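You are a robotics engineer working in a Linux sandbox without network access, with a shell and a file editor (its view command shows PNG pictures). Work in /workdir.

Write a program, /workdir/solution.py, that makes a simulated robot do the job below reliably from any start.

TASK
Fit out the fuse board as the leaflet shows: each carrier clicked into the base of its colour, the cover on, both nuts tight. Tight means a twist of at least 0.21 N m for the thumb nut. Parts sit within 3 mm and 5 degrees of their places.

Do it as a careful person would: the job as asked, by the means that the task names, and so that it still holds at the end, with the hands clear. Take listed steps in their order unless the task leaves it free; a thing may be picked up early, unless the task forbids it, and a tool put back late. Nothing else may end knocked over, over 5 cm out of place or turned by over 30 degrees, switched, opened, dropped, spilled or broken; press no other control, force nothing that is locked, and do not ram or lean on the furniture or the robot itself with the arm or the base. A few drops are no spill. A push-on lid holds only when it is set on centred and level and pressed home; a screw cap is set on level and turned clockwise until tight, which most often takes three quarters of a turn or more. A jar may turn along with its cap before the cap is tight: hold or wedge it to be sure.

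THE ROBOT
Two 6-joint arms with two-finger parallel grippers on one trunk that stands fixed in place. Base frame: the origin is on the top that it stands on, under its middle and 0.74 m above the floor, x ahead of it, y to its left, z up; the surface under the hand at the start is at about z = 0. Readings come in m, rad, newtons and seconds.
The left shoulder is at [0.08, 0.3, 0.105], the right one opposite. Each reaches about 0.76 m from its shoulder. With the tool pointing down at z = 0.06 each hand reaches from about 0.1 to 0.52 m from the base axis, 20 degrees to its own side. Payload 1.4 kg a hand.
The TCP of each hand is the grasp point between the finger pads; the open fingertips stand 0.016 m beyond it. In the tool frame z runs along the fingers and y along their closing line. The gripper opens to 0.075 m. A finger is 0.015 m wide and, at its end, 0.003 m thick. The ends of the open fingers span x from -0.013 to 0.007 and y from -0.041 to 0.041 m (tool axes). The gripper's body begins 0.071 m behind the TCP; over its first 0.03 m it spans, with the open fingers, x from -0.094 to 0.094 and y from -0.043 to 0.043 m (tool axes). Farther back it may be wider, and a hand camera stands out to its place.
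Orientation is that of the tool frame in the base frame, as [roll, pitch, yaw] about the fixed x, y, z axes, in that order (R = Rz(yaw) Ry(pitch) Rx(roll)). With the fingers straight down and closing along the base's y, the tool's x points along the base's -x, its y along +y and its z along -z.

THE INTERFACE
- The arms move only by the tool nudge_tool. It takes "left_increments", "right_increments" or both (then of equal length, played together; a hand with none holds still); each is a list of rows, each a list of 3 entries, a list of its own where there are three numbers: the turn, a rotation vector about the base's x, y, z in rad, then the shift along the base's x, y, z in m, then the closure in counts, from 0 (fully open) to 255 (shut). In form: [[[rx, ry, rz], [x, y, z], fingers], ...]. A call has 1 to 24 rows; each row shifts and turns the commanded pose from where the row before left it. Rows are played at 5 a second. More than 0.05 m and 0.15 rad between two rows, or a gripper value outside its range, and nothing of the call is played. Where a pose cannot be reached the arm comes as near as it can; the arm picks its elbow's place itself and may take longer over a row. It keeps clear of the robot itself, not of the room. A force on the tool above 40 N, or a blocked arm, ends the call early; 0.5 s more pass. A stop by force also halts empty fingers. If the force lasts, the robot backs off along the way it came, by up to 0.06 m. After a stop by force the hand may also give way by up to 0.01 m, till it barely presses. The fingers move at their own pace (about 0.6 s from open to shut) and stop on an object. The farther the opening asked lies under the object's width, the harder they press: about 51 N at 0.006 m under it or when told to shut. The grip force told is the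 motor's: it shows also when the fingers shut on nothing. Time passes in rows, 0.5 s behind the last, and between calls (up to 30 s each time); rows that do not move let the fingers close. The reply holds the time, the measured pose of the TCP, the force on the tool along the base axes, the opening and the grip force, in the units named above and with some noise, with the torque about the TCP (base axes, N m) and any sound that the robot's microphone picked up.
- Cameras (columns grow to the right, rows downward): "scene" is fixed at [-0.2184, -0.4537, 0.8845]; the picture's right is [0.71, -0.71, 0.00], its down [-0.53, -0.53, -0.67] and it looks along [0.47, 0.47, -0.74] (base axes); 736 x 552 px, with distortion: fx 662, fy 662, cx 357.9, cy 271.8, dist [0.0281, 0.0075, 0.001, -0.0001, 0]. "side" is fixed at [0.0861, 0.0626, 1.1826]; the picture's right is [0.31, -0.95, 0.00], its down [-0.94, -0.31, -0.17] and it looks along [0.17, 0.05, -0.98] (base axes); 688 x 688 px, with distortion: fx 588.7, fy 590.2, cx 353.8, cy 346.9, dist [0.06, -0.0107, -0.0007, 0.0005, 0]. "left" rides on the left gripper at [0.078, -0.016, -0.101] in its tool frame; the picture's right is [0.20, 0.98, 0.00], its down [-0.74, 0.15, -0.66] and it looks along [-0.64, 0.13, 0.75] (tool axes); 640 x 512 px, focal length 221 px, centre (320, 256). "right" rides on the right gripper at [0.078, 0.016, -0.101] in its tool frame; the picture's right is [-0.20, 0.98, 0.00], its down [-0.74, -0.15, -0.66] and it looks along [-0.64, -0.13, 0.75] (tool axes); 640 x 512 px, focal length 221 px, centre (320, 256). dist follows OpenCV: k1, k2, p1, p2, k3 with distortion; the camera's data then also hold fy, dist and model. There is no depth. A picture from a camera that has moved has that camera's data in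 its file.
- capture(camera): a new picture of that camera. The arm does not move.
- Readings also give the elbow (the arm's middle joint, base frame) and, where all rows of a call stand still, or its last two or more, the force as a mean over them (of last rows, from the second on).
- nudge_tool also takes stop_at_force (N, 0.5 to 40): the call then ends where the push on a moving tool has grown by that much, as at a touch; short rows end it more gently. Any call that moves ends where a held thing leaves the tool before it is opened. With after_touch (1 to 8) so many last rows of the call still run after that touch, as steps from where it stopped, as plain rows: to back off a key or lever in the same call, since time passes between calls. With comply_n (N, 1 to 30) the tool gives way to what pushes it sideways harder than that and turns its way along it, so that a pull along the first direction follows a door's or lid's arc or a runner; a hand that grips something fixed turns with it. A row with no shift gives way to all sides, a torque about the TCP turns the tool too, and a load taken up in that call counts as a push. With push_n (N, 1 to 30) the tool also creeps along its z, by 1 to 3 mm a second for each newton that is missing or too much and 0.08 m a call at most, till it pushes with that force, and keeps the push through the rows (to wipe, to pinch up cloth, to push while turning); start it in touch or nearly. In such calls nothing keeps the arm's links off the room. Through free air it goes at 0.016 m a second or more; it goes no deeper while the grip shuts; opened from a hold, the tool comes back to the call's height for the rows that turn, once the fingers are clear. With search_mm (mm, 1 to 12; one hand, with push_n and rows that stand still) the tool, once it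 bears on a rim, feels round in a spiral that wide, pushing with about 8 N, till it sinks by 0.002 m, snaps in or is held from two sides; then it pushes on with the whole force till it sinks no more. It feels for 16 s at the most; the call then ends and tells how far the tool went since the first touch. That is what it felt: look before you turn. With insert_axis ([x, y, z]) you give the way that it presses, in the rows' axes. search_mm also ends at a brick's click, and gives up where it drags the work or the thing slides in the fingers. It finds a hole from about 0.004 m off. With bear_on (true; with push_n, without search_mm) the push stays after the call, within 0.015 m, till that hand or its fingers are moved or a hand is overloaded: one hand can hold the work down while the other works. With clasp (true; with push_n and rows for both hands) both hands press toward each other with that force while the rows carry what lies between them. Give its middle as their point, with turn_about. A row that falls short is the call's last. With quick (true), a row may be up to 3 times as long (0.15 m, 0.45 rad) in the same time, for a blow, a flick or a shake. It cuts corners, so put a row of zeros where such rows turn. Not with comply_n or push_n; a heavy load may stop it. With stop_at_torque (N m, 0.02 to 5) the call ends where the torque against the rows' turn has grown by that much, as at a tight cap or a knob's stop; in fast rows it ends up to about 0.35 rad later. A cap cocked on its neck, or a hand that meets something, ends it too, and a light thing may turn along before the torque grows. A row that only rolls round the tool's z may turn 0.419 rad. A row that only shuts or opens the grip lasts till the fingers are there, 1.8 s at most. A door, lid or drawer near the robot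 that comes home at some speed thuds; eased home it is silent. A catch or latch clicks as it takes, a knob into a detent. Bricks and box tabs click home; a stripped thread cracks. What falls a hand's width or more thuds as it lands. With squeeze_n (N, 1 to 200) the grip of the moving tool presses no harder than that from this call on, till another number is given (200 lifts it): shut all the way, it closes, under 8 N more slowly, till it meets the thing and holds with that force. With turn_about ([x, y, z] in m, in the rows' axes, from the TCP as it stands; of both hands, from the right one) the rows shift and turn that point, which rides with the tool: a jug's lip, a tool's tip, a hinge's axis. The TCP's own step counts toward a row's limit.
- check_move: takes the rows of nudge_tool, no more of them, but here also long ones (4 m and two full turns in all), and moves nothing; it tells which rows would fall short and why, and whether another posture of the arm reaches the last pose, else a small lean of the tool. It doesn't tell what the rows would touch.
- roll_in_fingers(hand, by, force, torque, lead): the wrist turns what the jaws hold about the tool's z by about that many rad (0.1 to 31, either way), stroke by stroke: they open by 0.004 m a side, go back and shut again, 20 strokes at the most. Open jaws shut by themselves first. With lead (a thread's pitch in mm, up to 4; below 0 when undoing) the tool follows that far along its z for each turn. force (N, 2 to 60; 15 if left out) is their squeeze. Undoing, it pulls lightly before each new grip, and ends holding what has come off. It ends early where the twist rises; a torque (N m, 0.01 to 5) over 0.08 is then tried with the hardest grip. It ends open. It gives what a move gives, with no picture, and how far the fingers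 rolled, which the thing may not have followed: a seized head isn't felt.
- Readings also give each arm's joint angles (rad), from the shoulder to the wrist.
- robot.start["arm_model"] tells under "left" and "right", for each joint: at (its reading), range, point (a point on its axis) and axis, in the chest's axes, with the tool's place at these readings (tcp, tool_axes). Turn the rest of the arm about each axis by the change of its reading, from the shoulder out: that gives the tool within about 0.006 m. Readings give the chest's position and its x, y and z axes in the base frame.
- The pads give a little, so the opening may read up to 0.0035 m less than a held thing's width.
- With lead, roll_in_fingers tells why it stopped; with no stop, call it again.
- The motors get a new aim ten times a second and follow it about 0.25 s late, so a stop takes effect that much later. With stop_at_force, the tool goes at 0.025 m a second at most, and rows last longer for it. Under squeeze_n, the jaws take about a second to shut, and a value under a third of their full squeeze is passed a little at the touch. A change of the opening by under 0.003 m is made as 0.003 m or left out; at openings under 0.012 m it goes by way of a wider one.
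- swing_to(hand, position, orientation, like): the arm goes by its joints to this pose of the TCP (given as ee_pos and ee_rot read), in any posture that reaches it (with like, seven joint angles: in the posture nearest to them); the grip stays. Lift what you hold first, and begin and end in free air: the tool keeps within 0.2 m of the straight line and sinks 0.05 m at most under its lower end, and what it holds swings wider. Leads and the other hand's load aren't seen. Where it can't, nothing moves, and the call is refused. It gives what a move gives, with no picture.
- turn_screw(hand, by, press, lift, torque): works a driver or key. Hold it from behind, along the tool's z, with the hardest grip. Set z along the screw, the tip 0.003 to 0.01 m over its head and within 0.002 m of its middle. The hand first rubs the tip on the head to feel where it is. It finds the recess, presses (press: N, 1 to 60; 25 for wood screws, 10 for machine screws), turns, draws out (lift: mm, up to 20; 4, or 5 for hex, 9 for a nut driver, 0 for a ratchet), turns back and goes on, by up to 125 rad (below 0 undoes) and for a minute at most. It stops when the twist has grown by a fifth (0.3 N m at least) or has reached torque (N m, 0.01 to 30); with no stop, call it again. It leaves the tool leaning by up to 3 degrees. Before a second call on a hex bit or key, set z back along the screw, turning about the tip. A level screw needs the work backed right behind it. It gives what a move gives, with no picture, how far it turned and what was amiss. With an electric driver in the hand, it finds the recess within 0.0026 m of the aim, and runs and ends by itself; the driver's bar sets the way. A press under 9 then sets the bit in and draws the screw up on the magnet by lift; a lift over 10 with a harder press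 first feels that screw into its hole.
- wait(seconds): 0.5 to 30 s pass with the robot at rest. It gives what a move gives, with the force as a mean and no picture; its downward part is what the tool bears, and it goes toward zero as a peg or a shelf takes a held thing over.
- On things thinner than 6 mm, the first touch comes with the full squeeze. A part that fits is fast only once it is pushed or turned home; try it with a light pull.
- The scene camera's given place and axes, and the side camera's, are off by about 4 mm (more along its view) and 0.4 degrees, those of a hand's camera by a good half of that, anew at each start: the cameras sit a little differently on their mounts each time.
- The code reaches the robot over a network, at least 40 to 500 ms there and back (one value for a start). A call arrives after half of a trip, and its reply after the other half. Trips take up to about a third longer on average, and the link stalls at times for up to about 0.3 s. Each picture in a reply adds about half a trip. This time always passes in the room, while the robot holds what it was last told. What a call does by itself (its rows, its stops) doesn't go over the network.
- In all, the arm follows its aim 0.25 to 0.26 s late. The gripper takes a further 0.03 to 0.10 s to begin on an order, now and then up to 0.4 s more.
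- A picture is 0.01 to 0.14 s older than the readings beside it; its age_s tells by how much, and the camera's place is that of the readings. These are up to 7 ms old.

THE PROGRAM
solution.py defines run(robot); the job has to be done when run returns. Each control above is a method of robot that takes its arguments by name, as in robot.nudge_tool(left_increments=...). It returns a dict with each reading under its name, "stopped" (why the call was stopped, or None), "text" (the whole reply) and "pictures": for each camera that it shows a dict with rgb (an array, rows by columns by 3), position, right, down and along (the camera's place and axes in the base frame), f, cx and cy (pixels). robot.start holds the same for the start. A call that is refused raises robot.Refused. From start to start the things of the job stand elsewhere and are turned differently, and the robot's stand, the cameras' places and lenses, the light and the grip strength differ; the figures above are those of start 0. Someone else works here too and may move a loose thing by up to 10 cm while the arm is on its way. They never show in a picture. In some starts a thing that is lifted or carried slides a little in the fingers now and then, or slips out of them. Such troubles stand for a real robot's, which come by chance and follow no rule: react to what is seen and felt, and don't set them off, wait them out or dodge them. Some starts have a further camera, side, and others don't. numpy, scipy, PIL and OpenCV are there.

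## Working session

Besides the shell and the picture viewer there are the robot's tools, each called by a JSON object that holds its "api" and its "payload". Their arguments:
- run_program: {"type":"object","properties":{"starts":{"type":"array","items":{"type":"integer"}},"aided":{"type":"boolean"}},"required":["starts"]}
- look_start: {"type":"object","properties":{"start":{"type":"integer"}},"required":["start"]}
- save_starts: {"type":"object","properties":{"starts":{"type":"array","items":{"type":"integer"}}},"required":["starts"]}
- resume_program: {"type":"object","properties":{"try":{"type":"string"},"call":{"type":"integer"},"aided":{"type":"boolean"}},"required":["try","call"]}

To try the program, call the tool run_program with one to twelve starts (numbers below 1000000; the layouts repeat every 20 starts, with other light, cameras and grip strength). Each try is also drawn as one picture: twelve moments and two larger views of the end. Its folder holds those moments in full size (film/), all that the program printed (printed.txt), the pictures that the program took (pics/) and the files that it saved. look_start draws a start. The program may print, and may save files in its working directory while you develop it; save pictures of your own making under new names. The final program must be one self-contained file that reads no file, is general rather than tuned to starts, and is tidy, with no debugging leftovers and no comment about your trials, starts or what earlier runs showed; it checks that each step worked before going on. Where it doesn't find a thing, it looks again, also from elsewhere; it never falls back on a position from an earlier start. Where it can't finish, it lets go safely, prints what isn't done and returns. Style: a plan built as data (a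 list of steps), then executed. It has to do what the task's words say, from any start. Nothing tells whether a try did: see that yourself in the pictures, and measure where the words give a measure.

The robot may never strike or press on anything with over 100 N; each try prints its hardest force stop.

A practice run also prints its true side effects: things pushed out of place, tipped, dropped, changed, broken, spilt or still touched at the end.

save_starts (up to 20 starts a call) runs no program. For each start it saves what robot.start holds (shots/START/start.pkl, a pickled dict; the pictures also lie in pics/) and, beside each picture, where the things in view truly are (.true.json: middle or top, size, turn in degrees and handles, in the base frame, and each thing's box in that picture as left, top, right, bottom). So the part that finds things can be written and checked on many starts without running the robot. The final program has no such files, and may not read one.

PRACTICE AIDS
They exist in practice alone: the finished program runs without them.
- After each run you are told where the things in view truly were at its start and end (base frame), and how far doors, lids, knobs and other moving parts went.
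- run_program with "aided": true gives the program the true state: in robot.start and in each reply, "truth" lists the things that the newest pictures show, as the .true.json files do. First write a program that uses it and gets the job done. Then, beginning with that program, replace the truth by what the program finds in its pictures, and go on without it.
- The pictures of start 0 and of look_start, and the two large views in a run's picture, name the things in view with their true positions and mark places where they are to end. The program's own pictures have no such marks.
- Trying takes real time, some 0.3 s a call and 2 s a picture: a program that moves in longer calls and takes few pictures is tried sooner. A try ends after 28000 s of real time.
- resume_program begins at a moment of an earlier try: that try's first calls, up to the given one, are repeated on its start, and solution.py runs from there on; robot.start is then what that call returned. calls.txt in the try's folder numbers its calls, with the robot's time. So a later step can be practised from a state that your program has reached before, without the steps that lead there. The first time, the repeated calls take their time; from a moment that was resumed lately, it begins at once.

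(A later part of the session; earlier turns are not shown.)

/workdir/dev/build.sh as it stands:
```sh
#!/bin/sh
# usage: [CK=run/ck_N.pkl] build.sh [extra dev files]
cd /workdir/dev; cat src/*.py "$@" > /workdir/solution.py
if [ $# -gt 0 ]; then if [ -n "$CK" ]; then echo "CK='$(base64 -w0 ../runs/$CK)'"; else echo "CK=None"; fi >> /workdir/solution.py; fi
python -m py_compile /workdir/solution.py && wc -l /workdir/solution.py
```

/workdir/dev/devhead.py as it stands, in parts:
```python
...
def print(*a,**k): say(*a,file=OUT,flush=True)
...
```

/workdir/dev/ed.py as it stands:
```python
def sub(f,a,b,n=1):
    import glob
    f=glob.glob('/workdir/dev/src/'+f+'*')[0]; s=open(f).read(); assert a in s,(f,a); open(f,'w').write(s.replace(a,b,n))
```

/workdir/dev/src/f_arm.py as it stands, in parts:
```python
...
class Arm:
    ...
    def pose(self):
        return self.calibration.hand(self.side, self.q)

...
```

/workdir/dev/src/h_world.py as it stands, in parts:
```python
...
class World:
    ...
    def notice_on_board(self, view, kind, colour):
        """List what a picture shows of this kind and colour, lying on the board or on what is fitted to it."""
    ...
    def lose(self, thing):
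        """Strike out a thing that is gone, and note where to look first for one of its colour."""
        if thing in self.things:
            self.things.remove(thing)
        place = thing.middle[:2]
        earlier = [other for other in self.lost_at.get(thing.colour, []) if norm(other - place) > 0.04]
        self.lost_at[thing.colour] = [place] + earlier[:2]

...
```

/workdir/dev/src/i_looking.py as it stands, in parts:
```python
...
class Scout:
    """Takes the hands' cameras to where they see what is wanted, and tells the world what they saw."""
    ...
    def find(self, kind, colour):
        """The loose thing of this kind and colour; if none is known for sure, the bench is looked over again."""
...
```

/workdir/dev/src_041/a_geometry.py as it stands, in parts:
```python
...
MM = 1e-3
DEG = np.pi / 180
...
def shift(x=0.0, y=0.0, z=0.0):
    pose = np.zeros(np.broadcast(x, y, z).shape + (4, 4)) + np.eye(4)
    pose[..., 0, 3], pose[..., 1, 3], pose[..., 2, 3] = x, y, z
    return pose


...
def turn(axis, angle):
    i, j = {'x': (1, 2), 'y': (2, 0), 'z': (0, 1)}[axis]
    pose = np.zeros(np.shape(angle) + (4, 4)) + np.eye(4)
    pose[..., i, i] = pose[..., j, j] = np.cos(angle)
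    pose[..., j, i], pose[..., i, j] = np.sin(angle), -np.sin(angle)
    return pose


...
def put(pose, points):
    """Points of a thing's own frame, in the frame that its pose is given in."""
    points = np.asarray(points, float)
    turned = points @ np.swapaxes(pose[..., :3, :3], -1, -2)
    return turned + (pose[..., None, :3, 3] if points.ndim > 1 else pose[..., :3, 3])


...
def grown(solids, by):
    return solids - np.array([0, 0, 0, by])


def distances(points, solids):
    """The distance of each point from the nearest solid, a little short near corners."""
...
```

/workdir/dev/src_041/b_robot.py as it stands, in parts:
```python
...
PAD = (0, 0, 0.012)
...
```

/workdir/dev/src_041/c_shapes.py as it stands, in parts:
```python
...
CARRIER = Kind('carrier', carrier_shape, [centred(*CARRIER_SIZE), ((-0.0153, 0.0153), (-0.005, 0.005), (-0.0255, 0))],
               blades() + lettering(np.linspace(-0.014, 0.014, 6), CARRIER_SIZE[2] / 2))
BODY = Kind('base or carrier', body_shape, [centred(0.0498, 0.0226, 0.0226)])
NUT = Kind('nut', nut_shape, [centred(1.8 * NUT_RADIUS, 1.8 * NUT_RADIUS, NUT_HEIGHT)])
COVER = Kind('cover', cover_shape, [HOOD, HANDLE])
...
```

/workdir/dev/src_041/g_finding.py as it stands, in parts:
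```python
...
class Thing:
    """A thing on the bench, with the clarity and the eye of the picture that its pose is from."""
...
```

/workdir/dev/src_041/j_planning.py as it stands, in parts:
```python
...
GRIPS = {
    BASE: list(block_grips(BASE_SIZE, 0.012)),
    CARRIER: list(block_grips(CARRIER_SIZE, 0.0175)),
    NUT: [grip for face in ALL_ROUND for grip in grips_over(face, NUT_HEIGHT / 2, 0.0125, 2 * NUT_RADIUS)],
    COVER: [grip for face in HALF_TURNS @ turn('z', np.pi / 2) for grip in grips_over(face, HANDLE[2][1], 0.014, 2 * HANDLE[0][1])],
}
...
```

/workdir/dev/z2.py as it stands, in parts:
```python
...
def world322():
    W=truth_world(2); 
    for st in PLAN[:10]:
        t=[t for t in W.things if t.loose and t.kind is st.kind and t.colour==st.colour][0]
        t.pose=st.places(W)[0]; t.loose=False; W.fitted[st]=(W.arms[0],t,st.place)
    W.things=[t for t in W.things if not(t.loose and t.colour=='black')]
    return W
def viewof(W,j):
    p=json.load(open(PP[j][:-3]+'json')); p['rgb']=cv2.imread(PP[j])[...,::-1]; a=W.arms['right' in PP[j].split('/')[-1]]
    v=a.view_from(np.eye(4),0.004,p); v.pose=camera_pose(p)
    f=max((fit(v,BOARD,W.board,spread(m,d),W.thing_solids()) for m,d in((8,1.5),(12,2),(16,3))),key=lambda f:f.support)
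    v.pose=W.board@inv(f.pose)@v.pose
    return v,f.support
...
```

View /tmp/e1.png

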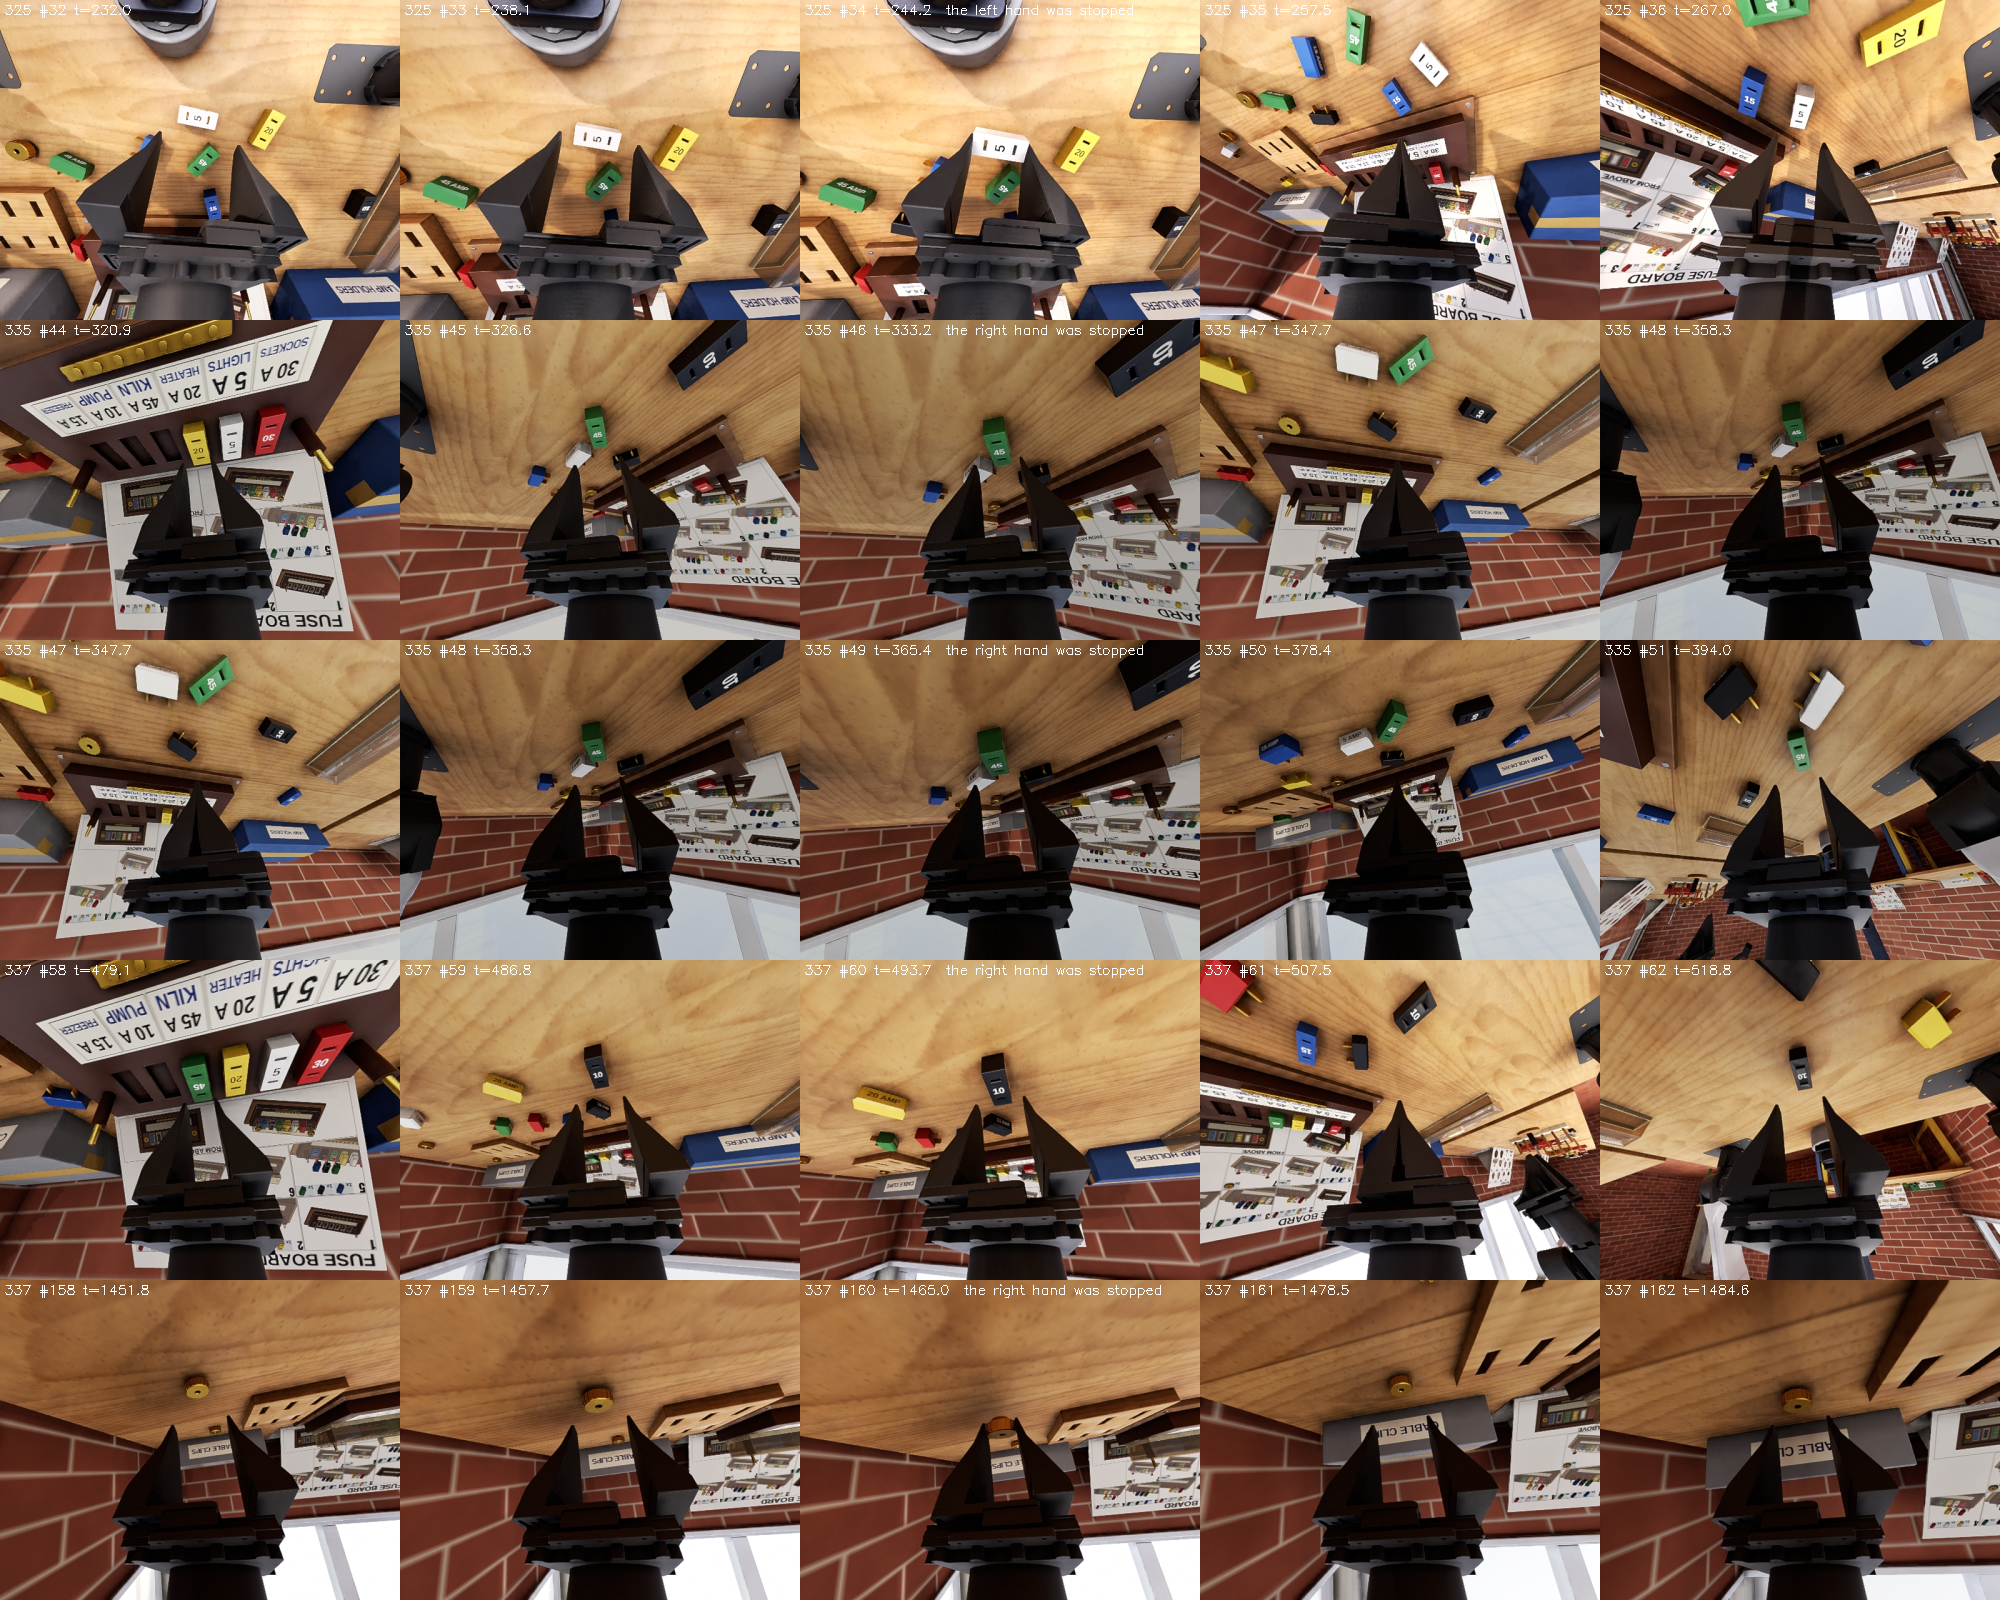

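```bash
cd /workdir/dev; python - <<'E'
from ed import sub
sub('h_','distances(sighting.middle, solids) > 0.003','distances(sighting.middle, solids) > 0.006')
E
cat >> z2.py <<'E'
print('--- find')
W=world322(); S=Scout(W); seen=[]
for a in W.arms: a.grip=lambda *a,**k:None
v,_=viewof(W,176); S.bring=lambda arm,q:None; S.park=lambda arm:None; S.look=lambda arm:v
la=S.look_at; S.look_at=lambda p,*a,**k:(seen.append(p.mean(0)[:2].round(2).tolist()),la(p,*a,**k))[1]
for xy in ((.173,-.276),(.43,-.11),(.44,-.1)): W.lose(Thing(CARRIER,'black',shift(*xy,.011)))
try: S.find(CARRIER,'black')
except Trouble as e: print(e)
print(seen)
W.notice_on_board(v,NUT,'brass'); W.notice_on_board(v,COVER,'cream'); W.fitted={}; W.notice_on_board(v,BODY,'red')
t=Thing(CARRIER,'black',shift(.2,0,.011)@turn('x',np.pi/2)); g=[g for g in GRIPS[CARRIER] if t.pose[2,:3]@g.up>.9 and g.width>.04 and abs(g.pitch+30*DEG)<.01][0]
print([(d,bool(distances(put(shift(z=d*MM)@t.pose@g.tool,PAD),grown(t.solids,-0.002))>0)) for d in (0,6,10,12,14,18)])
E
python z2.py | tail -14; ./build.sh; diff -r src_041 src
```

```text
205 0.71 [(array([ 0.439, -0.086,  0.052]), np.float64(0.66))] base 0.83 0.83 entered 1
206 0.81 [] base 0.88 0.88 entered 0
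232 0.72 [] base 0.87 0.87 entered 0
233 0.79 [] base 0.88 0.88 entered 0
257 0.0 [] base 0.0 0.0 entered 0
258 0.71 [(array([ 0.432, -0.108,  0.052]), np.float64(0.67))] base 0.92 0.92 entered 0
0.18 0.3 left [ 0.06 -0.34  1.98  1.35  0.1   0.7 ] [0.16 0.36 0.24]
0.15 0.41 left [ 0.93 -0.52  2.08  1.3  -0.08  0.16] [0.09 0.35 0.23]
0.18 -0.3 right [-0.45 -0.49  2.05  1.36 -0.11 -0.29] [ 0.1  -0.33  0.23]
0.15 -0.41 right [-0.96 -0.36  1.97  1.3  -0.06 -0.49] [ 0.08 -0.4   0.24]
--- find
no black carrier was found
[[0.44, -0.1], [0.17, -0.28], [0.44, -0.1], [0.17, -0.28], [0.44, -0.1], [0.17, -0.28], [0.18, 0.3], [0.15, 0.41], [0.18, -0.3], [0.15, -0.41], [0.4, -0.05], [0.4, -0.16], [0.4, 0.06], [0.4, -0.1], [0.4, -0.0]]
[(0, False), (6, False), (10, True), (12, True), (14, True), (18, True)]
2318 /workdir/solution.py
diff -r src_041/f_arm.py src/f_arm.py
122c122
<         elif self.reply['stopped'] or gap(*tool_pose(self.side, np.array([path[-1], self.q])))[0] > 0.008:
---
>         elif self.reply['stopped'] or gap(*tool_pose(self.side, np.array([path[-1], self.q])))[0] > 0.014:
diff -r src_041/h_world.py src/h_world.py
15c15
<         self.things, self.eyes, self.lost_at, self.fitted = [], [], [], {}
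---
>         self.things, self.eyes, self.lost_at, self.fitted = [], [], {}, {}
84a85,86
>         in_plain_view = [thing.middle for thing in fitted
>                          if thing.colour == colour and thing.fit_in(view, self.fixed_solids(), 2, 2, 1, 1).support > 0.78]
86c88,90
<             self.enter(sighting, view, solids)
---
>             would_hide = hidden(view.pose[:3, 3], np.reshape(in_plain_view, (-1, 3)), grown(sighting.solids, 0.004)).any()
>             if not would_hide and distances(sighting.middle, solids) > 0.006:
>                 self.enter(sighting, view, solids)
109c113
<                     self.things.remove(thing)
---
>                     self.lose(thing)
112c116
<         """Strike out a thing that is gone, and note where to look for it first."""
---
>         """Strike out a thing that is gone, and note where to look first for one of its colour."""
115c119,121
<         self.lost_at = [thing.middle * (1, 1, 0) + (0, 0, 0.03)] * 3
---
>         place = thing.middle[:2]
>         earlier = [other for other in self.lost_at.get(thing.colour, []) if norm(other - place) > 0.04]
>         self.lost_at[thing.colour] = [place] + earlier[:2]
diff -r src_041/i_looking.py src/i_looking.py
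6a7
>     BY_THE_FEET = [(x, side * y) for side in (1, -1) for x, y in ((0.18, 0.3), (0.15, 0.41))]
103,105c104,107
<         while self.world.lost_at and not enough():
<             with contextlib.suppress(Trouble):
<                 self.look_at(ring(self.world.lost_at.pop(), 0.06), 0.24)
---
>         for x, y in 3 * self.world.lost_at.get(colour, []) + self.BY_THE_FEET:
>             if not enough():
>                 with contextlib.suppress(Trouble):
>                     self.look_at(ring((x, y, 0.03), 0.06), 0.24)
diff -r src_041/k_handling.py src/k_handling.py
109c109
<             if gap(arm.pose, goal)[0] > 0.006:
---
>             if gap(arm.pose, goal)[0] > 0.006 and distances(put(arm.pose, PAD), grown(thing.solids, -0.002)) > 0:
```

```bash
cd /workdir/dev; python - <<'E'
from ed import sub
sub('k_','distances(put(arm.pose, PAD), grown(thing.solids, -0.002)) > 0:','distances(put(arm.pose, PAD), thing.solids) > 0:')
E
./build.sh; cp /workdir/solution.py solution_043.py; tail -12 /workdir/solution.py
```

```text
2318 /workdir/solution.py
            if arm.load:
                self.hands.put_down(arm)
            self.scout.park(arm)


def run(robot):
    job, left = Job(World(robot)), list(PLAN)
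    if job.attempt('looking over the bench', job.look_over):
        while left and job.attempt(left[0].name, job.fit, left[0]):
            left.pop(0)
    job.attempt('standing back', job.stand_back)
    print('Not done: ' + ', '.join(step.name for step in left) if left else 'The fuse board is fitted out.')
```

{"api": "run_program", "payload": {"starts": [342,343,347,345,355,341,354,357,340,353], "aided": false}}

```text
start 342: the program ran to its end; ended at 2477 s after 986 calls; force stops 0; side effects: none; picture: runs/043_start342/film.png
truly, at the start (base frame, m): fuse base middle [0.277, -0.061, 0.012], turned -12.0 degrees; fuse base middle [0.304, 0.41, 0.012], turned -81.0 degrees; fuse base middle [0.18, 0.158, 0.012], turned -61.0 degrees; fuse base middle [0.25, 0.0, 0.012], turned -86.0 degrees; fuse base middle [0.363, 0.174, 0.012], turned -121.0 degrees; fuse base middle [0.098, 0.013, 0.012], turned -43.0 degrees; fuse cover middle [0.305, 0.279, 0.032], turned -3.0 degrees; fuse carrier middle [0.234, -0.141, 0.011], turned 68.0 degrees; fuse carrier middle [0.268, -0.535, 0.011], turned -5.0 degrees; fuse carrier middle [0.348, -0.527, 0.011], turned -85.0 degrees; fuse carrier middle [0.164, -0.078, 0.011], turned -35.0 degrees; fuse carrier middle [0.173, -0.276, 0.011], turned -157.0 degrees; fuse carrier middle [0.193, -0.467, 0.011], turned -53.0 degrees; thumb nut middle [0.203, -0.211, 0.008], turned -160.0 degrees; thumb nut middle [0.357, -0.461, 0.008], turned -178.0 degrees; carrier holder middle [0.325, -0.335, 0.01], turned -90.0 degrees
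truly, at the end (base frame, m): fuse base middle [0.433, 0.047, 0.044], turned 90.0 degrees; fuse base middle [0.433, 0.009, 0.044], turned -90.0 degrees; fuse base middle [0.433, -0.03, 0.044], turned -90.0 degrees; fuse base middle [0.433, -0.069, 0.044], turned -90.0 degrees; fuse base middle [0.433, -0.109, 0.044], turned 90.0 degrees; fuse base middle [0.433, -0.147, 0.044], turned -90.0 degrees; fuse cover middle [0.434, -0.05, 0.075], turned -90.0 degrees; fuse carrier middle [0.433, 0.047, 0.062], turned -90.0 degrees; fuse carrier middle [0.432, 0.009, 0.062], turned -90.0 degrees; fuse carrier middle [0.433, -0.03, 0.062], turned -90.0 degrees; fuse carrier middle [0.433, -0.069, 0.062], turned 90.0 degrees; fuse carrier middle [0.432, -0.109, 0.062], turned 90.0 degrees; fuse carrier middle [0.433, -0.147, 0.062], turned 90.0 degrees; thumb nut middle [0.433, -0.182, 0.096], turned 37.0 degrees; thumb nut middle [0.433, 0.082, 0.096], turned -156.0 degrees; carrier holder middle [0.322, -0.33, 0.01], turned -90.0 degrees
the red carrier: the red carrier is not where it was
the white carrier: a pose is out of reach
the cover: the fingers do not get round the cover
the cover: the fingers do not get round the cover
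The fuse board is fitted out.

start 343: the program ran to its end; ended at 2243 s after 978 calls; force stops 0; side effects: none; picture: runs/043_start343/film.png
truly, at the start (base frame, m): fuse base middle [0.419, 0.16, 0.012], turned 153.0 degrees; fuse base middle [0.205, 0.129, 0.012], turned 19.0 degrees; fuse base middle [0.267, -0.118, 0.012], turned -77.0 degrees; fuse base middle [0.484, 0.197, 0.012], turned 64.0 degrees; fuse base middle [0.233, 0.047, 0.012], turned 94.0 degrees; fuse base middle [0.487, 0.126, 0.012], turned 59.0 degrees; fuse cover middle [0.358, 0.285, 0.032], turned 3.0 degrees; fuse carrier middle [0.298, -0.185, 0.011], turned 6.0 degrees; fuse carrier middle [0.167, -0.444, 0.011], turned 20.0 degrees; fuse carrier middle [0.273, -0.273, 0.011], turned -6.0 degrees; fuse carrier middle [0.321, -0.56, 0.011], turned 164.0 degrees; fuse carrier middle [0.414, -0.555, 0.011], turned 99.0 degrees; fuse carrier middle [0.348, -0.279, 0.019], turned 177.0 degrees; thumb nut middle [0.186, -0.273, 0.008], turned 150.0 degrees; thumb nut middle [0.162, -0.375, 0.008], turned -122.0 degrees; carrier holder middle [0.375, -0.385, 0.01], turned -90.0 degrees
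truly, at the end (base frame, m): fuse base middle [0.483, -0.003, 0.044], turned 90.0 degrees; fuse base middle [0.483, -0.042, 0.044], turned -90.0 degrees; fuse base middle [0.483, -0.081, 0.044], turned -90.0 degrees; fuse base middle [0.483, -0.12, 0.044], turned -90.0 degrees; fuse base middle [0.483, -0.159, 0.044], turned 90.0 degrees; fuse base middle [0.483, -0.197, 0.044], turned -90.0 degrees; fuse cover middle [0.483, -0.1, 0.075], turned -90.0 degrees; fuse carrier middle [0.483, -0.003, 0.062], turned -90.0 degrees; fuse carrier middle [0.483, -0.042, 0.062], turned 90.0 degrees; fuse carrier middle [0.483, -0.081, 0.062], turned 90.0 degrees; fuse carrier middle [0.483, -0.12, 0.062], turned 90.0 degrees; fuse carrier middle [0.483, -0.159, 0.062], turned 90.0 degrees; fuse carrier middle [0.483, -0.197, 0.062], turned -90.0 degrees; thumb nut middle [0.483, 0.032, 0.096], turned 82.0 degrees; thumb nut middle [0.483, -0.232, 0.096], turned -172.0 degrees; carrier holder middle [0.375, -0.385, 0.01], turned -90.0 degrees
The fuse board is fitted out.

start 347: the program ran to its end; ended at 2749 s after 1291 calls; force stops 0; side effects: none; picture: runs/043_start347/film.png
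truly, at the start (base frame, m): fuse base middle [0.354, 0.238, 0.012], turned -119.0 degrees; fuse base middle [0.339, -0.01, 0.012], turned 103.0 degrees; fuse base middle [0.559, 0.16, 0.012], turned -30.0 degrees; fuse base middle [0.192, -0.054, 0.012], turned 112.0 degrees; fuse base middle [0.368, 0.099, 0.012], turned -146.0 degrees; fuse base middle [0.125, 0.174, 0.012], turned 92.0 degrees; fuse cover middle [0.47, 0.304, 0.032], turned -87.0 degrees; fuse carrier middle [0.378, -0.076, 0.011], turned -7.0 degrees; fuse carrier middle [0.259, -0.213, 0.011], turned -79.0 degrees; fuse carrier middle [0.563, -0.269, 0.011], turned -53.0 degrees; fuse carrier middle [0.45, -0.289, 0.026], turned -21.0 degrees; fuse carrier middle [0.207, -0.351, 0.011], turned -43.0 degrees; fuse carrier middle [0.527, -0.402, 0.011], turned 16.0 degrees; thumb nut middle [0.368, -0.475, 0.008], turned -77.0 degrees; thumb nut middle [0.298, -0.373, 0.008], turned -3.0 degrees; carrier holder middle [0.41, -0.353, 0.01], turned -86.0 degrees
truly, at the end (base frame, m): fuse base middle [0.533, 0.048, 0.044], turned -90.0 degrees; fuse base middle [0.533, 0.009, 0.044], turned 90.0 degrees; fuse base middle [0.533, -0.031, 0.044], turned -90.0 degrees; fuse base middle [0.533, -0.07, 0.044], turned 90.0 degrees; fuse base middle [0.534, -0.109, 0.044], turned 90.0 degrees; fuse base middle [0.533, -0.148, 0.044], turned -90.0 degrees; fuse cover middle [0.534, -0.051, 0.075], turned -90.0 degrees; fuse carrier middle [0.533, 0.048, 0.062], turned -90.0 degrees; fuse carrier middle [0.533, 0.009, 0.062], turned -90.0 degrees; fuse carrier middle [0.533, -0.031, 0.062], turned 90.0 degrees; fuse carrier middle [0.533, -0.07, 0.062], turned -90.0 degrees; fuse carrier middle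 [0.533, -0.109, 0.062], turned 90.0 degrees; fuse carrier middle [0.533, -0.148, 0.062], turned -89.0 degrees; thumb nut middle [0.533, 0.082, 0.096], turned 13.0 degrees; thumb nut middle [0.533, -0.182, 0.096], turned -47.0 degrees; carrier holder middle [0.41, -0.353, 0.01], turned -86.0 degrees
the blue base: the right hand was stopped
the blue base: the blue base is not seen in the hand
the blue base: it does not go in
the blue base: it does not go in
the yellow carrier: the yellow carrier is not where it was
the left nut: the nut is not where it was
The fuse board is fitted out.

start 345: the program ran to its end; ended at 2035 s after 832 calls; force stops 0; side effects: none; picture: runs/043_start345/film.png
truly, at the start (base frame, m): fuse base middle [0.198, 0.159, 0.012], turned 173.0 degrees; fuse base middle [0.121, 0.034, 0.012], turned 171.0 degrees; fuse base middle [0.134, 0.133, 0.012], turned 69.0 degrees; fuse base middle [0.185, 0.044, 0.012], turned -130.0 degrees; fuse base middle [0.268, 0.347, 0.012], turned -85.0 degrees; fuse base middle [0.273, 0.066, 0.012], turned 105.0 degrees; fuse cover middle [0.277, 0.429, 0.032], turned -176.0 degrees; fuse carrier middle [0.391, -0.19, 0.015], turned -92.0 degrees; fuse carrier middle [0.258, -0.472, 0.011], turned -166.0 degrees; fuse carrier middle [0.411, -0.425, 0.011], turned 11.0 degrees; fuse carrier middle [0.208, -0.163, 0.011], turned 150.0 degrees; fuse carrier middle [0.256, -0.09, 0.011], turned -19.0 degrees; fuse carrier middle [0.173, -0.045, 0.011], turned 65.0 degrees; thumb nut middle [0.179, -0.229, 0.008], turned 24.0 degrees; thumb nut middle [0.219, -0.411, 0.008], turned -85.0 degrees; carrier holder middle [0.325, -0.285, 0.01], turned -90.0 degrees
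truly, at the end (base frame, m): fuse base middle [0.433, 0.097, 0.044], turned -90.0 degrees; fuse base middle [0.433, 0.059, 0.044], turned -90.0 degrees; fuse base middle [0.433, 0.02, 0.044], turned 90.0 degrees; fuse base middle [0.432, -0.02, 0.044], turned 90.0 degrees; fuse base middle [0.433, -0.058, 0.044], turned -90.0 degrees; fuse base middle [0.433, -0.097, 0.044], turned 90.0 degrees; fuse cover middle [0.433, 0.0, 0.075], turned 90.0 degrees; fuse carrier middle [0.433, 0.097, 0.062], turned 90.0 degrees; fuse carrier middle [0.433, 0.059, 0.062], turned -90.0 degrees; fuse carrier middle [0.433, 0.02, 0.062], turned -90.0 degrees; fuse carrier middle [0.432, -0.02, 0.062], turned 90.0 degrees; fuse carrier middle [0.433, -0.058, 0.062], turned -90.0 degrees; fuse carrier middle [0.433, -0.097, 0.062], turned 90.0 degrees; thumb nut middle [0.433, -0.132, 0.096], turned 68.0 degrees; thumb nut middle [0.433, 0.132, 0.096], turned -100.0 degrees; carrier holder middle [0.325, -0.285, 0.01], turned -90.0 degrees
The fuse board is fitted out.

start 355: the program ran to its end; ended at 2311 s after 983 calls; force stops 0; side effects: none; picture: runs/043_start355/film.png
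truly, at the start (base frame, m): fuse base middle [0.412, 0.02, 0.012], turned -23.0 degrees; fuse base middle [0.355, -0.124, 0.012], turned -121.0 degrees; fuse base middle [0.379, -0.069, 0.012], turned 96.0 degrees; fuse base middle [0.269, -0.195, 0.012], turned 50.0 degrees; fuse base middle [0.297, -0.069, 0.012], turned 177.0 degrees; fuse base middle [0.443, 0.087, 0.012], turned -103.0 degrees; fuse cover middle [0.207, 0.112, 0.032], turned 171.0 degrees; fuse carrier middle [0.53, -0.513, 0.011], turned -6.0 degrees; fuse carrier middle [0.285, -0.26, 0.011], turned -178.0 degrees; fuse carrier middle [0.323, -0.42, 0.011], turned -11.0 degrees; fuse carrier middle [0.509, -0.666, 0.011], turned -12.0 degrees; fuse carrier middle [0.355, -0.216, 0.011], turned -26.0 degrees; fuse carrier middle [0.249, -0.363, 0.011], turned -174.0 degrees; thumb nut middle [0.365, -0.643, 0.008], turned 9.0 degrees; thumb nut middle [0.388, -0.366, 0.008], turned -26.0 degrees; carrier holder middle [0.425, -0.535, 0.01], turned -90.0 degrees
truly, at the end (base frame, m): fuse base middle [0.533, -0.153, 0.044], turned -90.0 degrees; fuse base middle [0.533, -0.192, 0.044], turned -90.0 degrees; fuse base middle [0.533, -0.231, 0.044], turned 90.0 degrees; fuse base middle [0.533, -0.27, 0.044], turned 90.0 degrees; fuse base middle [0.533, -0.309, 0.044], turned 90.0 degrees; fuse base middle [0.533, -0.347, 0.044], turned -90.0 degrees; fuse cover middle [0.534, -0.251, 0.075], turned 90.0 degrees; fuse carrier middle [0.533, -0.153, 0.062], turned 90.0 degrees; fuse carrier middle [0.533, -0.192, 0.062], turned 90.0 degrees; fuse carrier middle [0.533, -0.231, 0.062], turned 90.0 degrees; fuse carrier middle [0.533, -0.27, 0.062], turned 90.0 degrees; fuse carrier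 middle [0.533, -0.309, 0.062], turned 91.0 degrees; fuse carrier middle [0.533, -0.347, 0.062], turned 90.0 degrees; thumb nut middle [0.533, -0.118, 0.096], turned -10.0 degrees; thumb nut middle [0.533, -0.382, 0.096], turned -44.0 degrees; carrier holder middle [0.425, -0.535, 0.01], turned -90.0 degrees
the red carrier: the red carrier is not where it was
the red carrier: the red carrier is not seen in the hand
the green carrier: the green carrier is not where it was
the green carrier: the green carrier is not seen in the hand
the left nut: the nut is not where it was
The fuse board is fitted out.

start 341: the program ran to its end; ended at 1931 s after 948 calls; force stops 2, the hardest at 40 N; side effects: none; picture: runs/043_start341/film.png
truly, at the start (base frame, m): fuse base middle [0.478, 0.38, 0.012], turned -18.0 degrees; fuse base middle [0.144, 0.067, 0.012], turned -137.0 degrees; fuse base middle [0.25, 0.133, 0.012], turned -17.0 degrees; fuse base middle [0.328, 0.2, 0.012], turned 105.0 degrees; fuse base middle [0.133, 0.183, 0.012], turned -170.0 degrees; fuse base middle [0.297, 0.005, 0.012], turned -41.0 degrees; fuse cover middle [0.34, 0.53, 0.032], turned 162.0 degrees; fuse carrier middle [0.173, -0.053, 0.011], turned -171.0 degrees; fuse carrier middle [0.32, 0.105, 0.011], turned 177.0 degrees; fuse carrier middle [0.142, -0.234, 0.011], turned 168.0 degrees; fuse carrier middle [0.266, -0.094, 0.011], turned 5.0 degrees; fuse carrier middle [0.259, -0.183, 0.011], turned -9.0 degrees; fuse carrier middle [0.469, -0.323, 0.011], turned -122.0 degrees; thumb nut middle [0.288, -0.368, 0.008], turned -29.0 degrees; thumb nut middle [0.345, -0.389, 0.008], turned -166.0 degrees; carrier holder middle [0.375, -0.185,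 0.01], turned -90.0 degrees
truly, at the end (base frame, m): fuse base middle [0.483, 0.197, 0.044], turned -90.0 degrees; fuse base middle [0.483, 0.159, 0.044], turned -90.0 degrees; fuse base middle [0.483, 0.12, 0.044], turned 90.0 degrees; fuse base middle [0.483, 0.081, 0.044], turned 90.0 degrees; fuse base middle [0.483, 0.042, 0.044], turned 90.0 degrees; fuse base middle [0.483, 0.003, 0.044], turned -90.0 degrees; fuse cover middle [0.483, 0.101, 0.075], turned 90.0 degrees; fuse carrier middle [0.483, 0.197, 0.062], turned -90.0 degrees; fuse carrier middle [0.483, 0.159, 0.062], turned -90.0 degrees; fuse carrier middle [0.483, 0.12, 0.062], turned -90.0 degrees; fuse carrier middle [0.483, 0.081, 0.062], turned -91.0 degrees; fuse carrier middle [0.482, 0.042, 0.062], turned -91.0 degrees; fuse carrier middle [0.483, 0.003, 0.062], turned 90.0 degrees; thumb nut middle [0.483, 0.232, 0.096], turned -52.0 degrees; thumb nut middle [0.483, -0.032, 0.096], turned 175.0 degrees; carrier holder middle [0.375, -0.185, 0.01], turned -90.0 degrees
the blue base: the blue base is not where it was
the yellow carrier: the right hand was stopped
the cover: the left hand was stopped
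The fuse board is fitted out.

start 354: the program ran to its end; ended at 1841 s after 939 calls; force stops 0; side effects: none; picture: runs/043_start354/film.png
truly, at the start (base frame, m): fuse base middle [0.443, 0.304, 0.012], turned 165.0 degrees; fuse base middle [0.38, 0.146, 0.012], turned -136.0 degrees; fuse base middle [0.358, 0.232, 0.012], turned -81.0 degrees; fuse base middle [0.294, 0.181, 0.012], turned -2.0 degrees; fuse base middle [0.577, 0.28, 0.012], turned -175.0 degrees; fuse base middle [0.173, 0.159, 0.012], turned 55.0 degrees; fuse cover middle [0.345, 0.515, 0.032], turned -54.0 degrees; fuse carrier middle [0.33, 0.082, 0.011], turned -73.0 degrees; fuse carrier middle [0.273, -0.137, 0.011], turned 76.0 degrees; fuse carrier middle [0.35, -0.057, 0.011], turned 116.0 degrees; fuse carrier middle [0.456, -0.391, 0.011], turned 131.0 degrees; fuse carrier middle [0.268, 0.0, 0.011], turned -69.0 degrees; fuse carrier middle [0.244, -0.385, 0.011], turned -92.0 degrees; thumb nut middle [0.394, -0.374, 0.008], turned 174.0 degrees; thumb nut middle [0.53, -0.341, 0.008], turned -54.0 degrees; carrier holder middle [0.425, -0.235, 0.01], turned -90.0 degrees
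truly, at the end (base frame, m): fuse base middle [0.533, 0.147, 0.044], turned 90.0 degrees; fuse base middle [0.533, 0.109, 0.044], turned -90.0 degrees; fuse base middle [0.533, 0.07, 0.044], turned -90.0 degrees; fuse base middle [0.533, 0.031, 0.044], turned 91.0 degrees; fuse base middle [0.533, -0.008, 0.044], turned -90.0 degrees; fuse base middle [0.533, -0.047, 0.044], turned -90.0 degrees; fuse cover middle [0.533, 0.051, 0.075], turned -90.0 degrees; fuse carrier middle [0.533, 0.147, 0.062], turned -90.0 degrees; fuse carrier middle [0.532, 0.109, 0.062], turned -90.0 degrees; fuse carrier middle [0.533, 0.07, 0.062], turned -91.0 degrees; fuse carrier middle [0.533, 0.031, 0.062], turned -90.0 degrees; fuse carrier middle [0.532, -0.008, 0.062], turned -91.0 degrees; fuse carrier middle [0.533, -0.047, 0.062], turned 90.0 degrees; thumb nut middle [0.533, -0.082, 0.096], turned 156.0 degrees; thumb nut middle [0.533, 0.182, 0.096], turned 143.0 degrees; carrier holder middle [0.425, -0.235, 0.01], turned -90.0 degrees
the white base: the fingers did not shut on the white base
The fuse board is fitted out.

start 357: the program ran to its end; ended at 2151 s after 994 calls; force stops 0; side effects: none; picture: runs/043_start357/film.png
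truly, at the start (base frame, m): fuse base middle [0.498, 0.114, 0.012], turned 68.0 degrees; fuse base middle [0.355, -0.003, 0.012], turned 102.0 degrees; fuse base middle [0.504, 0.169, 0.012], turned -67.0 degrees; fuse base middle [0.319, 0.142, 0.012], turned -105.0 degrees; fuse base middle [0.223, -0.031, 0.012], turned 82.0 degrees; fuse base middle [0.342, -0.137, 0.012], turned -84.0 degrees; fuse cover middle [0.416, 0.318, 0.032], turned 0.0 degrees; fuse carrier middle [0.312, -0.206, 0.011], turned -118.0 degrees; fuse carrier middle [0.186, -0.418, 0.011], turned 36.0 degrees; fuse carrier middle [0.207, -0.181, 0.011], turned 122.0 degrees; fuse carrier middle [0.287, -0.293, 0.011], turned 48.0 degrees; fuse carrier middle [0.32, -0.071, 0.011], turned 115.0 degrees; fuse carrier middle [0.547, -0.379, 0.011], turned -30.0 degrees; thumb nut middle [0.284, -0.588, 0.008], turned 50.0 degrees; thumb nut middle [0.487, -0.577, 0.008], turned 7.0 degrees; carrier holder middle [0.425, -0.435, 0.01], turned -90.0 degrees
truly, at the end (base frame, m): fuse base middle [0.533, -0.053, 0.044], turned 90.0 degrees; fuse base middle [0.533, -0.092, 0.044], turned 90.0 degrees; fuse base middle [0.533, -0.131, 0.044], turned -90.0 degrees; fuse base middle [0.533, -0.17, 0.044], turned -90.0 degrees; fuse base middle [0.533, -0.209, 0.044], turned 90.0 degrees; fuse base middle [0.533, -0.247, 0.044], turned -90.0 degrees; fuse cover middle [0.534, -0.15, 0.075], turned -90.0 degrees; fuse carrier middle [0.533, -0.053, 0.062], turned 91.0 degrees; fuse carrier middle [0.533, -0.092, 0.062], turned -89.0 degrees; fuse carrier middle [0.533, -0.131, 0.062], turned 90.0 degrees; fuse carrier middle [0.533, -0.17, 0.062], turned -90.0 degrees; fuse carrier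 middle [0.533, -0.209, 0.062], turned 90.0 degrees; fuse carrier middle [0.533, -0.247, 0.062], turned 90.0 degrees; thumb nut middle [0.533, -0.018, 0.096], turned 52.0 degrees; thumb nut middle [0.533, -0.282, 0.096], turned -9.0 degrees; carrier holder middle [0.425, -0.435, 0.01], turned -90.0 degrees
the red carrier: the red carrier is not where it was
The fuse board is fitted out.

start 340: the program ran to its end; ended at 2384 s after 1001 calls; force stops 0; side effects: none; picture: runs/043_start340/film.png
truly, at the start (base frame, m): fuse base middle [0.328, 0.2, 0.012], turned -174.0 degrees; fuse base middle [0.317, 0.031, 0.012], turned 106.0 degrees; fuse base middle [0.258, 0.14, 0.012], turned 115.0 degrees; fuse base middle [0.465, 0.286, 0.012], turned 13.0 degrees; fuse base middle [0.227, 0.194, 0.012], turned 94.0 degrees; fuse base middle [0.263, 0.279, 0.012], turned 80.0 degrees; fuse cover middle [0.346, 0.507, 0.032], turned 164.0 degrees; fuse carrier middle [0.189, -0.115, 0.011], turned 2.0 degrees; fuse carrier middle [0.313, -0.052, 0.011], turned -38.0 degrees; fuse carrier middle [0.225, -0.043, 0.011], turned 3.0 degrees; fuse carrier middle [0.184, 0.104, 0.011], turned 55.0 degrees; fuse carrier middle [0.354, -0.403, 0.011], turned 87.0 degrees; fuse carrier middle [0.139, -0.042, 0.011], turned -41.0 degrees; thumb nut middle [0.191, -0.318, 0.008], turned 20.0 degrees; thumb nut middle [0.121, -0.183, 0.008], turned 101.0 degrees; carrier holder middle [0.375, -0.235, 0.01], turned -90.0 degrees
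truly, at the end (base frame, m): fuse base middle [0.483, 0.147, 0.044], turned -90.0 degrees; fuse base middle [0.483, 0.109, 0.044], turned -90.0 degrees; fuse base middle [0.483, 0.07, 0.044], turned 90.0 degrees; fuse base middle [0.483, 0.03, 0.044], turned 90.0 degrees; fuse base middle [0.483, -0.008, 0.044], turned 90.0 degrees; fuse base middle [0.483, -0.047, 0.044], turned 90.0 degrees; fuse cover middle [0.483, 0.049, 0.075], turned 90.0 degrees; fuse carrier middle [0.483, 0.147, 0.062], turned -90.0 degrees; fuse carrier middle [0.483, 0.109, 0.062], turned -90.0 degrees; fuse carrier middle [0.483, 0.07, 0.062], turned -91.0 degrees; fuse carrier middle [0.483, 0.03, 0.062], turned 90.0 degrees; fuse carrier middle [0.483, -0.008, 0.062], turned -90.0 degrees; fuse carrier middle [0.483, -0.047, 0.062], turned 90.0 degrees; thumb nut middle [0.483, -0.082, 0.096], turned 59.0 degrees; thumb nut middle [0.483, 0.182, 0.096], turned 142.0 degrees; carrier holder middle [0.375, -0.235, 0.01], turned -90.0 degrees
the red base: the left hand was stopped
the white base: the fingers did not shut on the white base
the white base: the fingers did not shut on the white base
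the white base: the white base is not where it was
the yellow base: the yellow base is not where it was
the yellow base: the left hand was stopped
the yellow base: the yellow base is not where it was
The fuse board is fitted out.

start 353: the program ran to its end; ended at 2381 s after 1043 calls; force stops 1, the hardest at 40 N; side effects: none; picture: runs/043_start353/film.png
truly, at the start (base frame, m): fuse base middle [0.297, -0.052, 0.012], turned 80.0 degrees; fuse base middle [0.237, 0.361, 0.012], turned -103.0 degrees; fuse base middle [0.4, 0.154, 0.012], turned -111.0 degrees; fuse base middle [0.518, 0.111, 0.012], turned 112.0 degrees; fuse base middle [0.2, 0.023, 0.012], turned -171.0 degrees; fuse base middle [0.489, 0.17, 0.012], turned -108.0 degrees; fuse cover middle [0.315, 0.266, 0.032], turned -4.0 degrees; fuse carrier middle [0.211, -0.107, 0.011], turned 53.0 degrees; fuse carrier middle [0.444, -0.311, 0.011], turned 107.0 degrees; fuse carrier middle [0.246, -0.58, 0.011], turned 55.0 degrees; fuse carrier middle [0.259, -0.332, 0.011], turned -15.0 degrees; fuse carrier middle [0.539, -0.329, 0.011], turned -25.0 degrees; fuse carrier middle [0.317, -0.592, 0.011], turned -93.0 degrees; thumb nut middle [0.218, -0.441, 0.008], turned -162.0 degrees; thumb nut middle [0.308, -0.254, 0.008], turned -78.0 degrees; carrier holder middle [0.411, -0.403, 0.01], turned -91.0 degrees
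truly, at the end (base frame, m): fuse base middle [0.483, -0.002, 0.044], turned 90.0 degrees; fuse base middle [0.484, -0.042, 0.044], turned 90.0 degrees; fuse base middle [0.483, -0.081, 0.044], turned -91.0 degrees; fuse base middle [0.483, -0.12, 0.044], turned -90.0 degrees; fuse base middle [0.483, -0.159, 0.044], turned 90.0 degrees; fuse base middle [0.483, -0.198, 0.044], turned -90.0 degrees; fuse cover middle [0.483, -0.099, 0.075], turned 90.0 degrees; fuse carrier middle [0.483, -0.002, 0.062], turned -90.0 degrees; fuse carrier middle [0.483, -0.042, 0.062], turned 90.0 degrees; fuse carrier middle [0.483, -0.08, 0.062], turned 90.0 degrees; fuse carrier middle [0.483, -0.12, 0.062], turned 91.0 degrees; fuse carrier middle [0.483, -0.159, 0.062], turned 90.0 degrees; fuse carrier middle [0.483, -0.197, 0.062], turned 90.0 degrees; thumb nut middle [0.483, 0.032, 0.096], turned 178.0 degrees; thumb nut middle [0.483, -0.232, 0.096], turned -94.0 degrees; carrier holder middle [0.411, -0.403, 0.01], turned -91.0 degrees
the white carrier: the white carrier is not seen in the hand
the white carrier: the white carrier is not seen in the hand
the white carrier: the white carrier is not seen in the hand
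the white carrier: the white carrier is not seen in the hand
the black carrier: the black carrier is not seen in the hand
The fuse board is fitted out.
```

```bash
cd /workdir; cmp solution.py dev/solution_043.py && echo same; ls runs | grep '^043'; cd dev; cat ev.py | head -60
```

```text
same
043_start340
043_start341
043_start342
043_start343
043_start345
043_start347
043_start353
043_start354
043_start355
043_start357
import sys,glob,cv2,numpy as np
def events(run):
    calls=[l.split() for l in open(f'{run}/calls.txt') if l[0].isdigit()]
    caps=[i for i,c in enumerate(calls) if c[3]=='capture']
    P=sorted(glob.glob(f'{run}/pics/*.png'),key=lambda f:int(f.split('/')[-1].split('_')[0]))[-len(caps):]
    tr=[l.strip() for l in open(f'{run}/printed.txt') if ':' in l]
    w=[i for i,c in enumerate(calls) if c[3]=='wait'][::2]
    return calls,caps,P,list(zip(w,tr))
if __name__=='__main__':
    rows=[]
    for a in sys.argv[2:]:
        run,*sel=a.split(':'); run=glob.glob('/workdir/runs/04[1-9]_start'+run)[-1]
        calls,caps,P,ev=events(run)
        for n,(i,t) in enumerate(ev):
            if sel and str(n) not in sel[0].split(','): continue
            k=int(np.searchsorted(caps,i))-1; print(run[-3:],n,calls[i][:2],t,k)
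            r=[]
            for j in range(k-2,k+3):
                im=cv2.resize(cv2.imread(P[j]),(400,320),interpolation=cv2.INTER_AREA)
                cv2.putText(im,f'{run[-3:]} #{j} t={calls[caps[j]][1]}'+(' '+t.split(':')[1][:28] if j==k else ''),(4,14),0,.45,(255,255,255),1)
                r.append(im)
            rows.append(np.hstack(r))
    cv2.imwrite(sys.argv[1],np.vstack(rows))
```

```bash
cd /workdir; for d in runs/043_*; do echo "== $d"; cat $d/printed.txt | head -30; done
```

```text
== runs/043_start340
the red base: the left hand was stopped
the white base: the fingers did not shut on the white base
the white base: the fingers did not shut on the white base
the white base: the white base is not where it was
the yellow base: the yellow base is not where it was
the yellow base: the left hand was stopped
the yellow base: the yellow base is not where it was
The fuse board is fitted out.
== runs/043_start341
the blue base: the blue base is not where it was
the yellow carrier: the right hand was stopped
the cover: the left hand was stopped
The fuse board is fitted out.
== runs/043_start342
the red carrier: the red carrier is not where it was
the white carrier: a pose is out of reach
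the cover: the fingers do not get round the cover
the cover: the fingers do not get round the cover
The fuse board is fitted out.
== runs/043_start343
The fuse board is fitted out.
== runs/043_start345
The fuse board is fitted out.
== runs/043_start347
the blue base: the right hand was stopped
the blue base: the blue base is not seen in the hand
the blue base: it does not go in
the blue base: it does not go in
the yellow carrier: the yellow carrier is not where it was
the left nut: the nut is not where it was
The fuse board is fitted out.
== runs/043_start353
the white carrier: the white carrier is not seen in the hand
the white carrier: the white carrier is not seen in the hand
the white carrier: the white carrier is not seen in the hand
the white carrier: the white carrier is not seen in the hand
the black carrier: the black carrier is not seen in the hand
The fuse board is fitted out.
== runs/043_start354
the white base: the fingers did not shut on the white base
The fuse board is fitted out.
== runs/043_start355
the red carrier: the red carrier is not where it was
the red carrier: the red carrier is not seen in the hand
the green carrier: the green carrier is not where it was
the green carrier: the green carrier is not seen in the hand
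the left nut: the nut is not where it was
The fuse board is fitted out.
== runs/043_start357
the red carrier: the red carrier is not where it was
The fuse board is fitted out.
```

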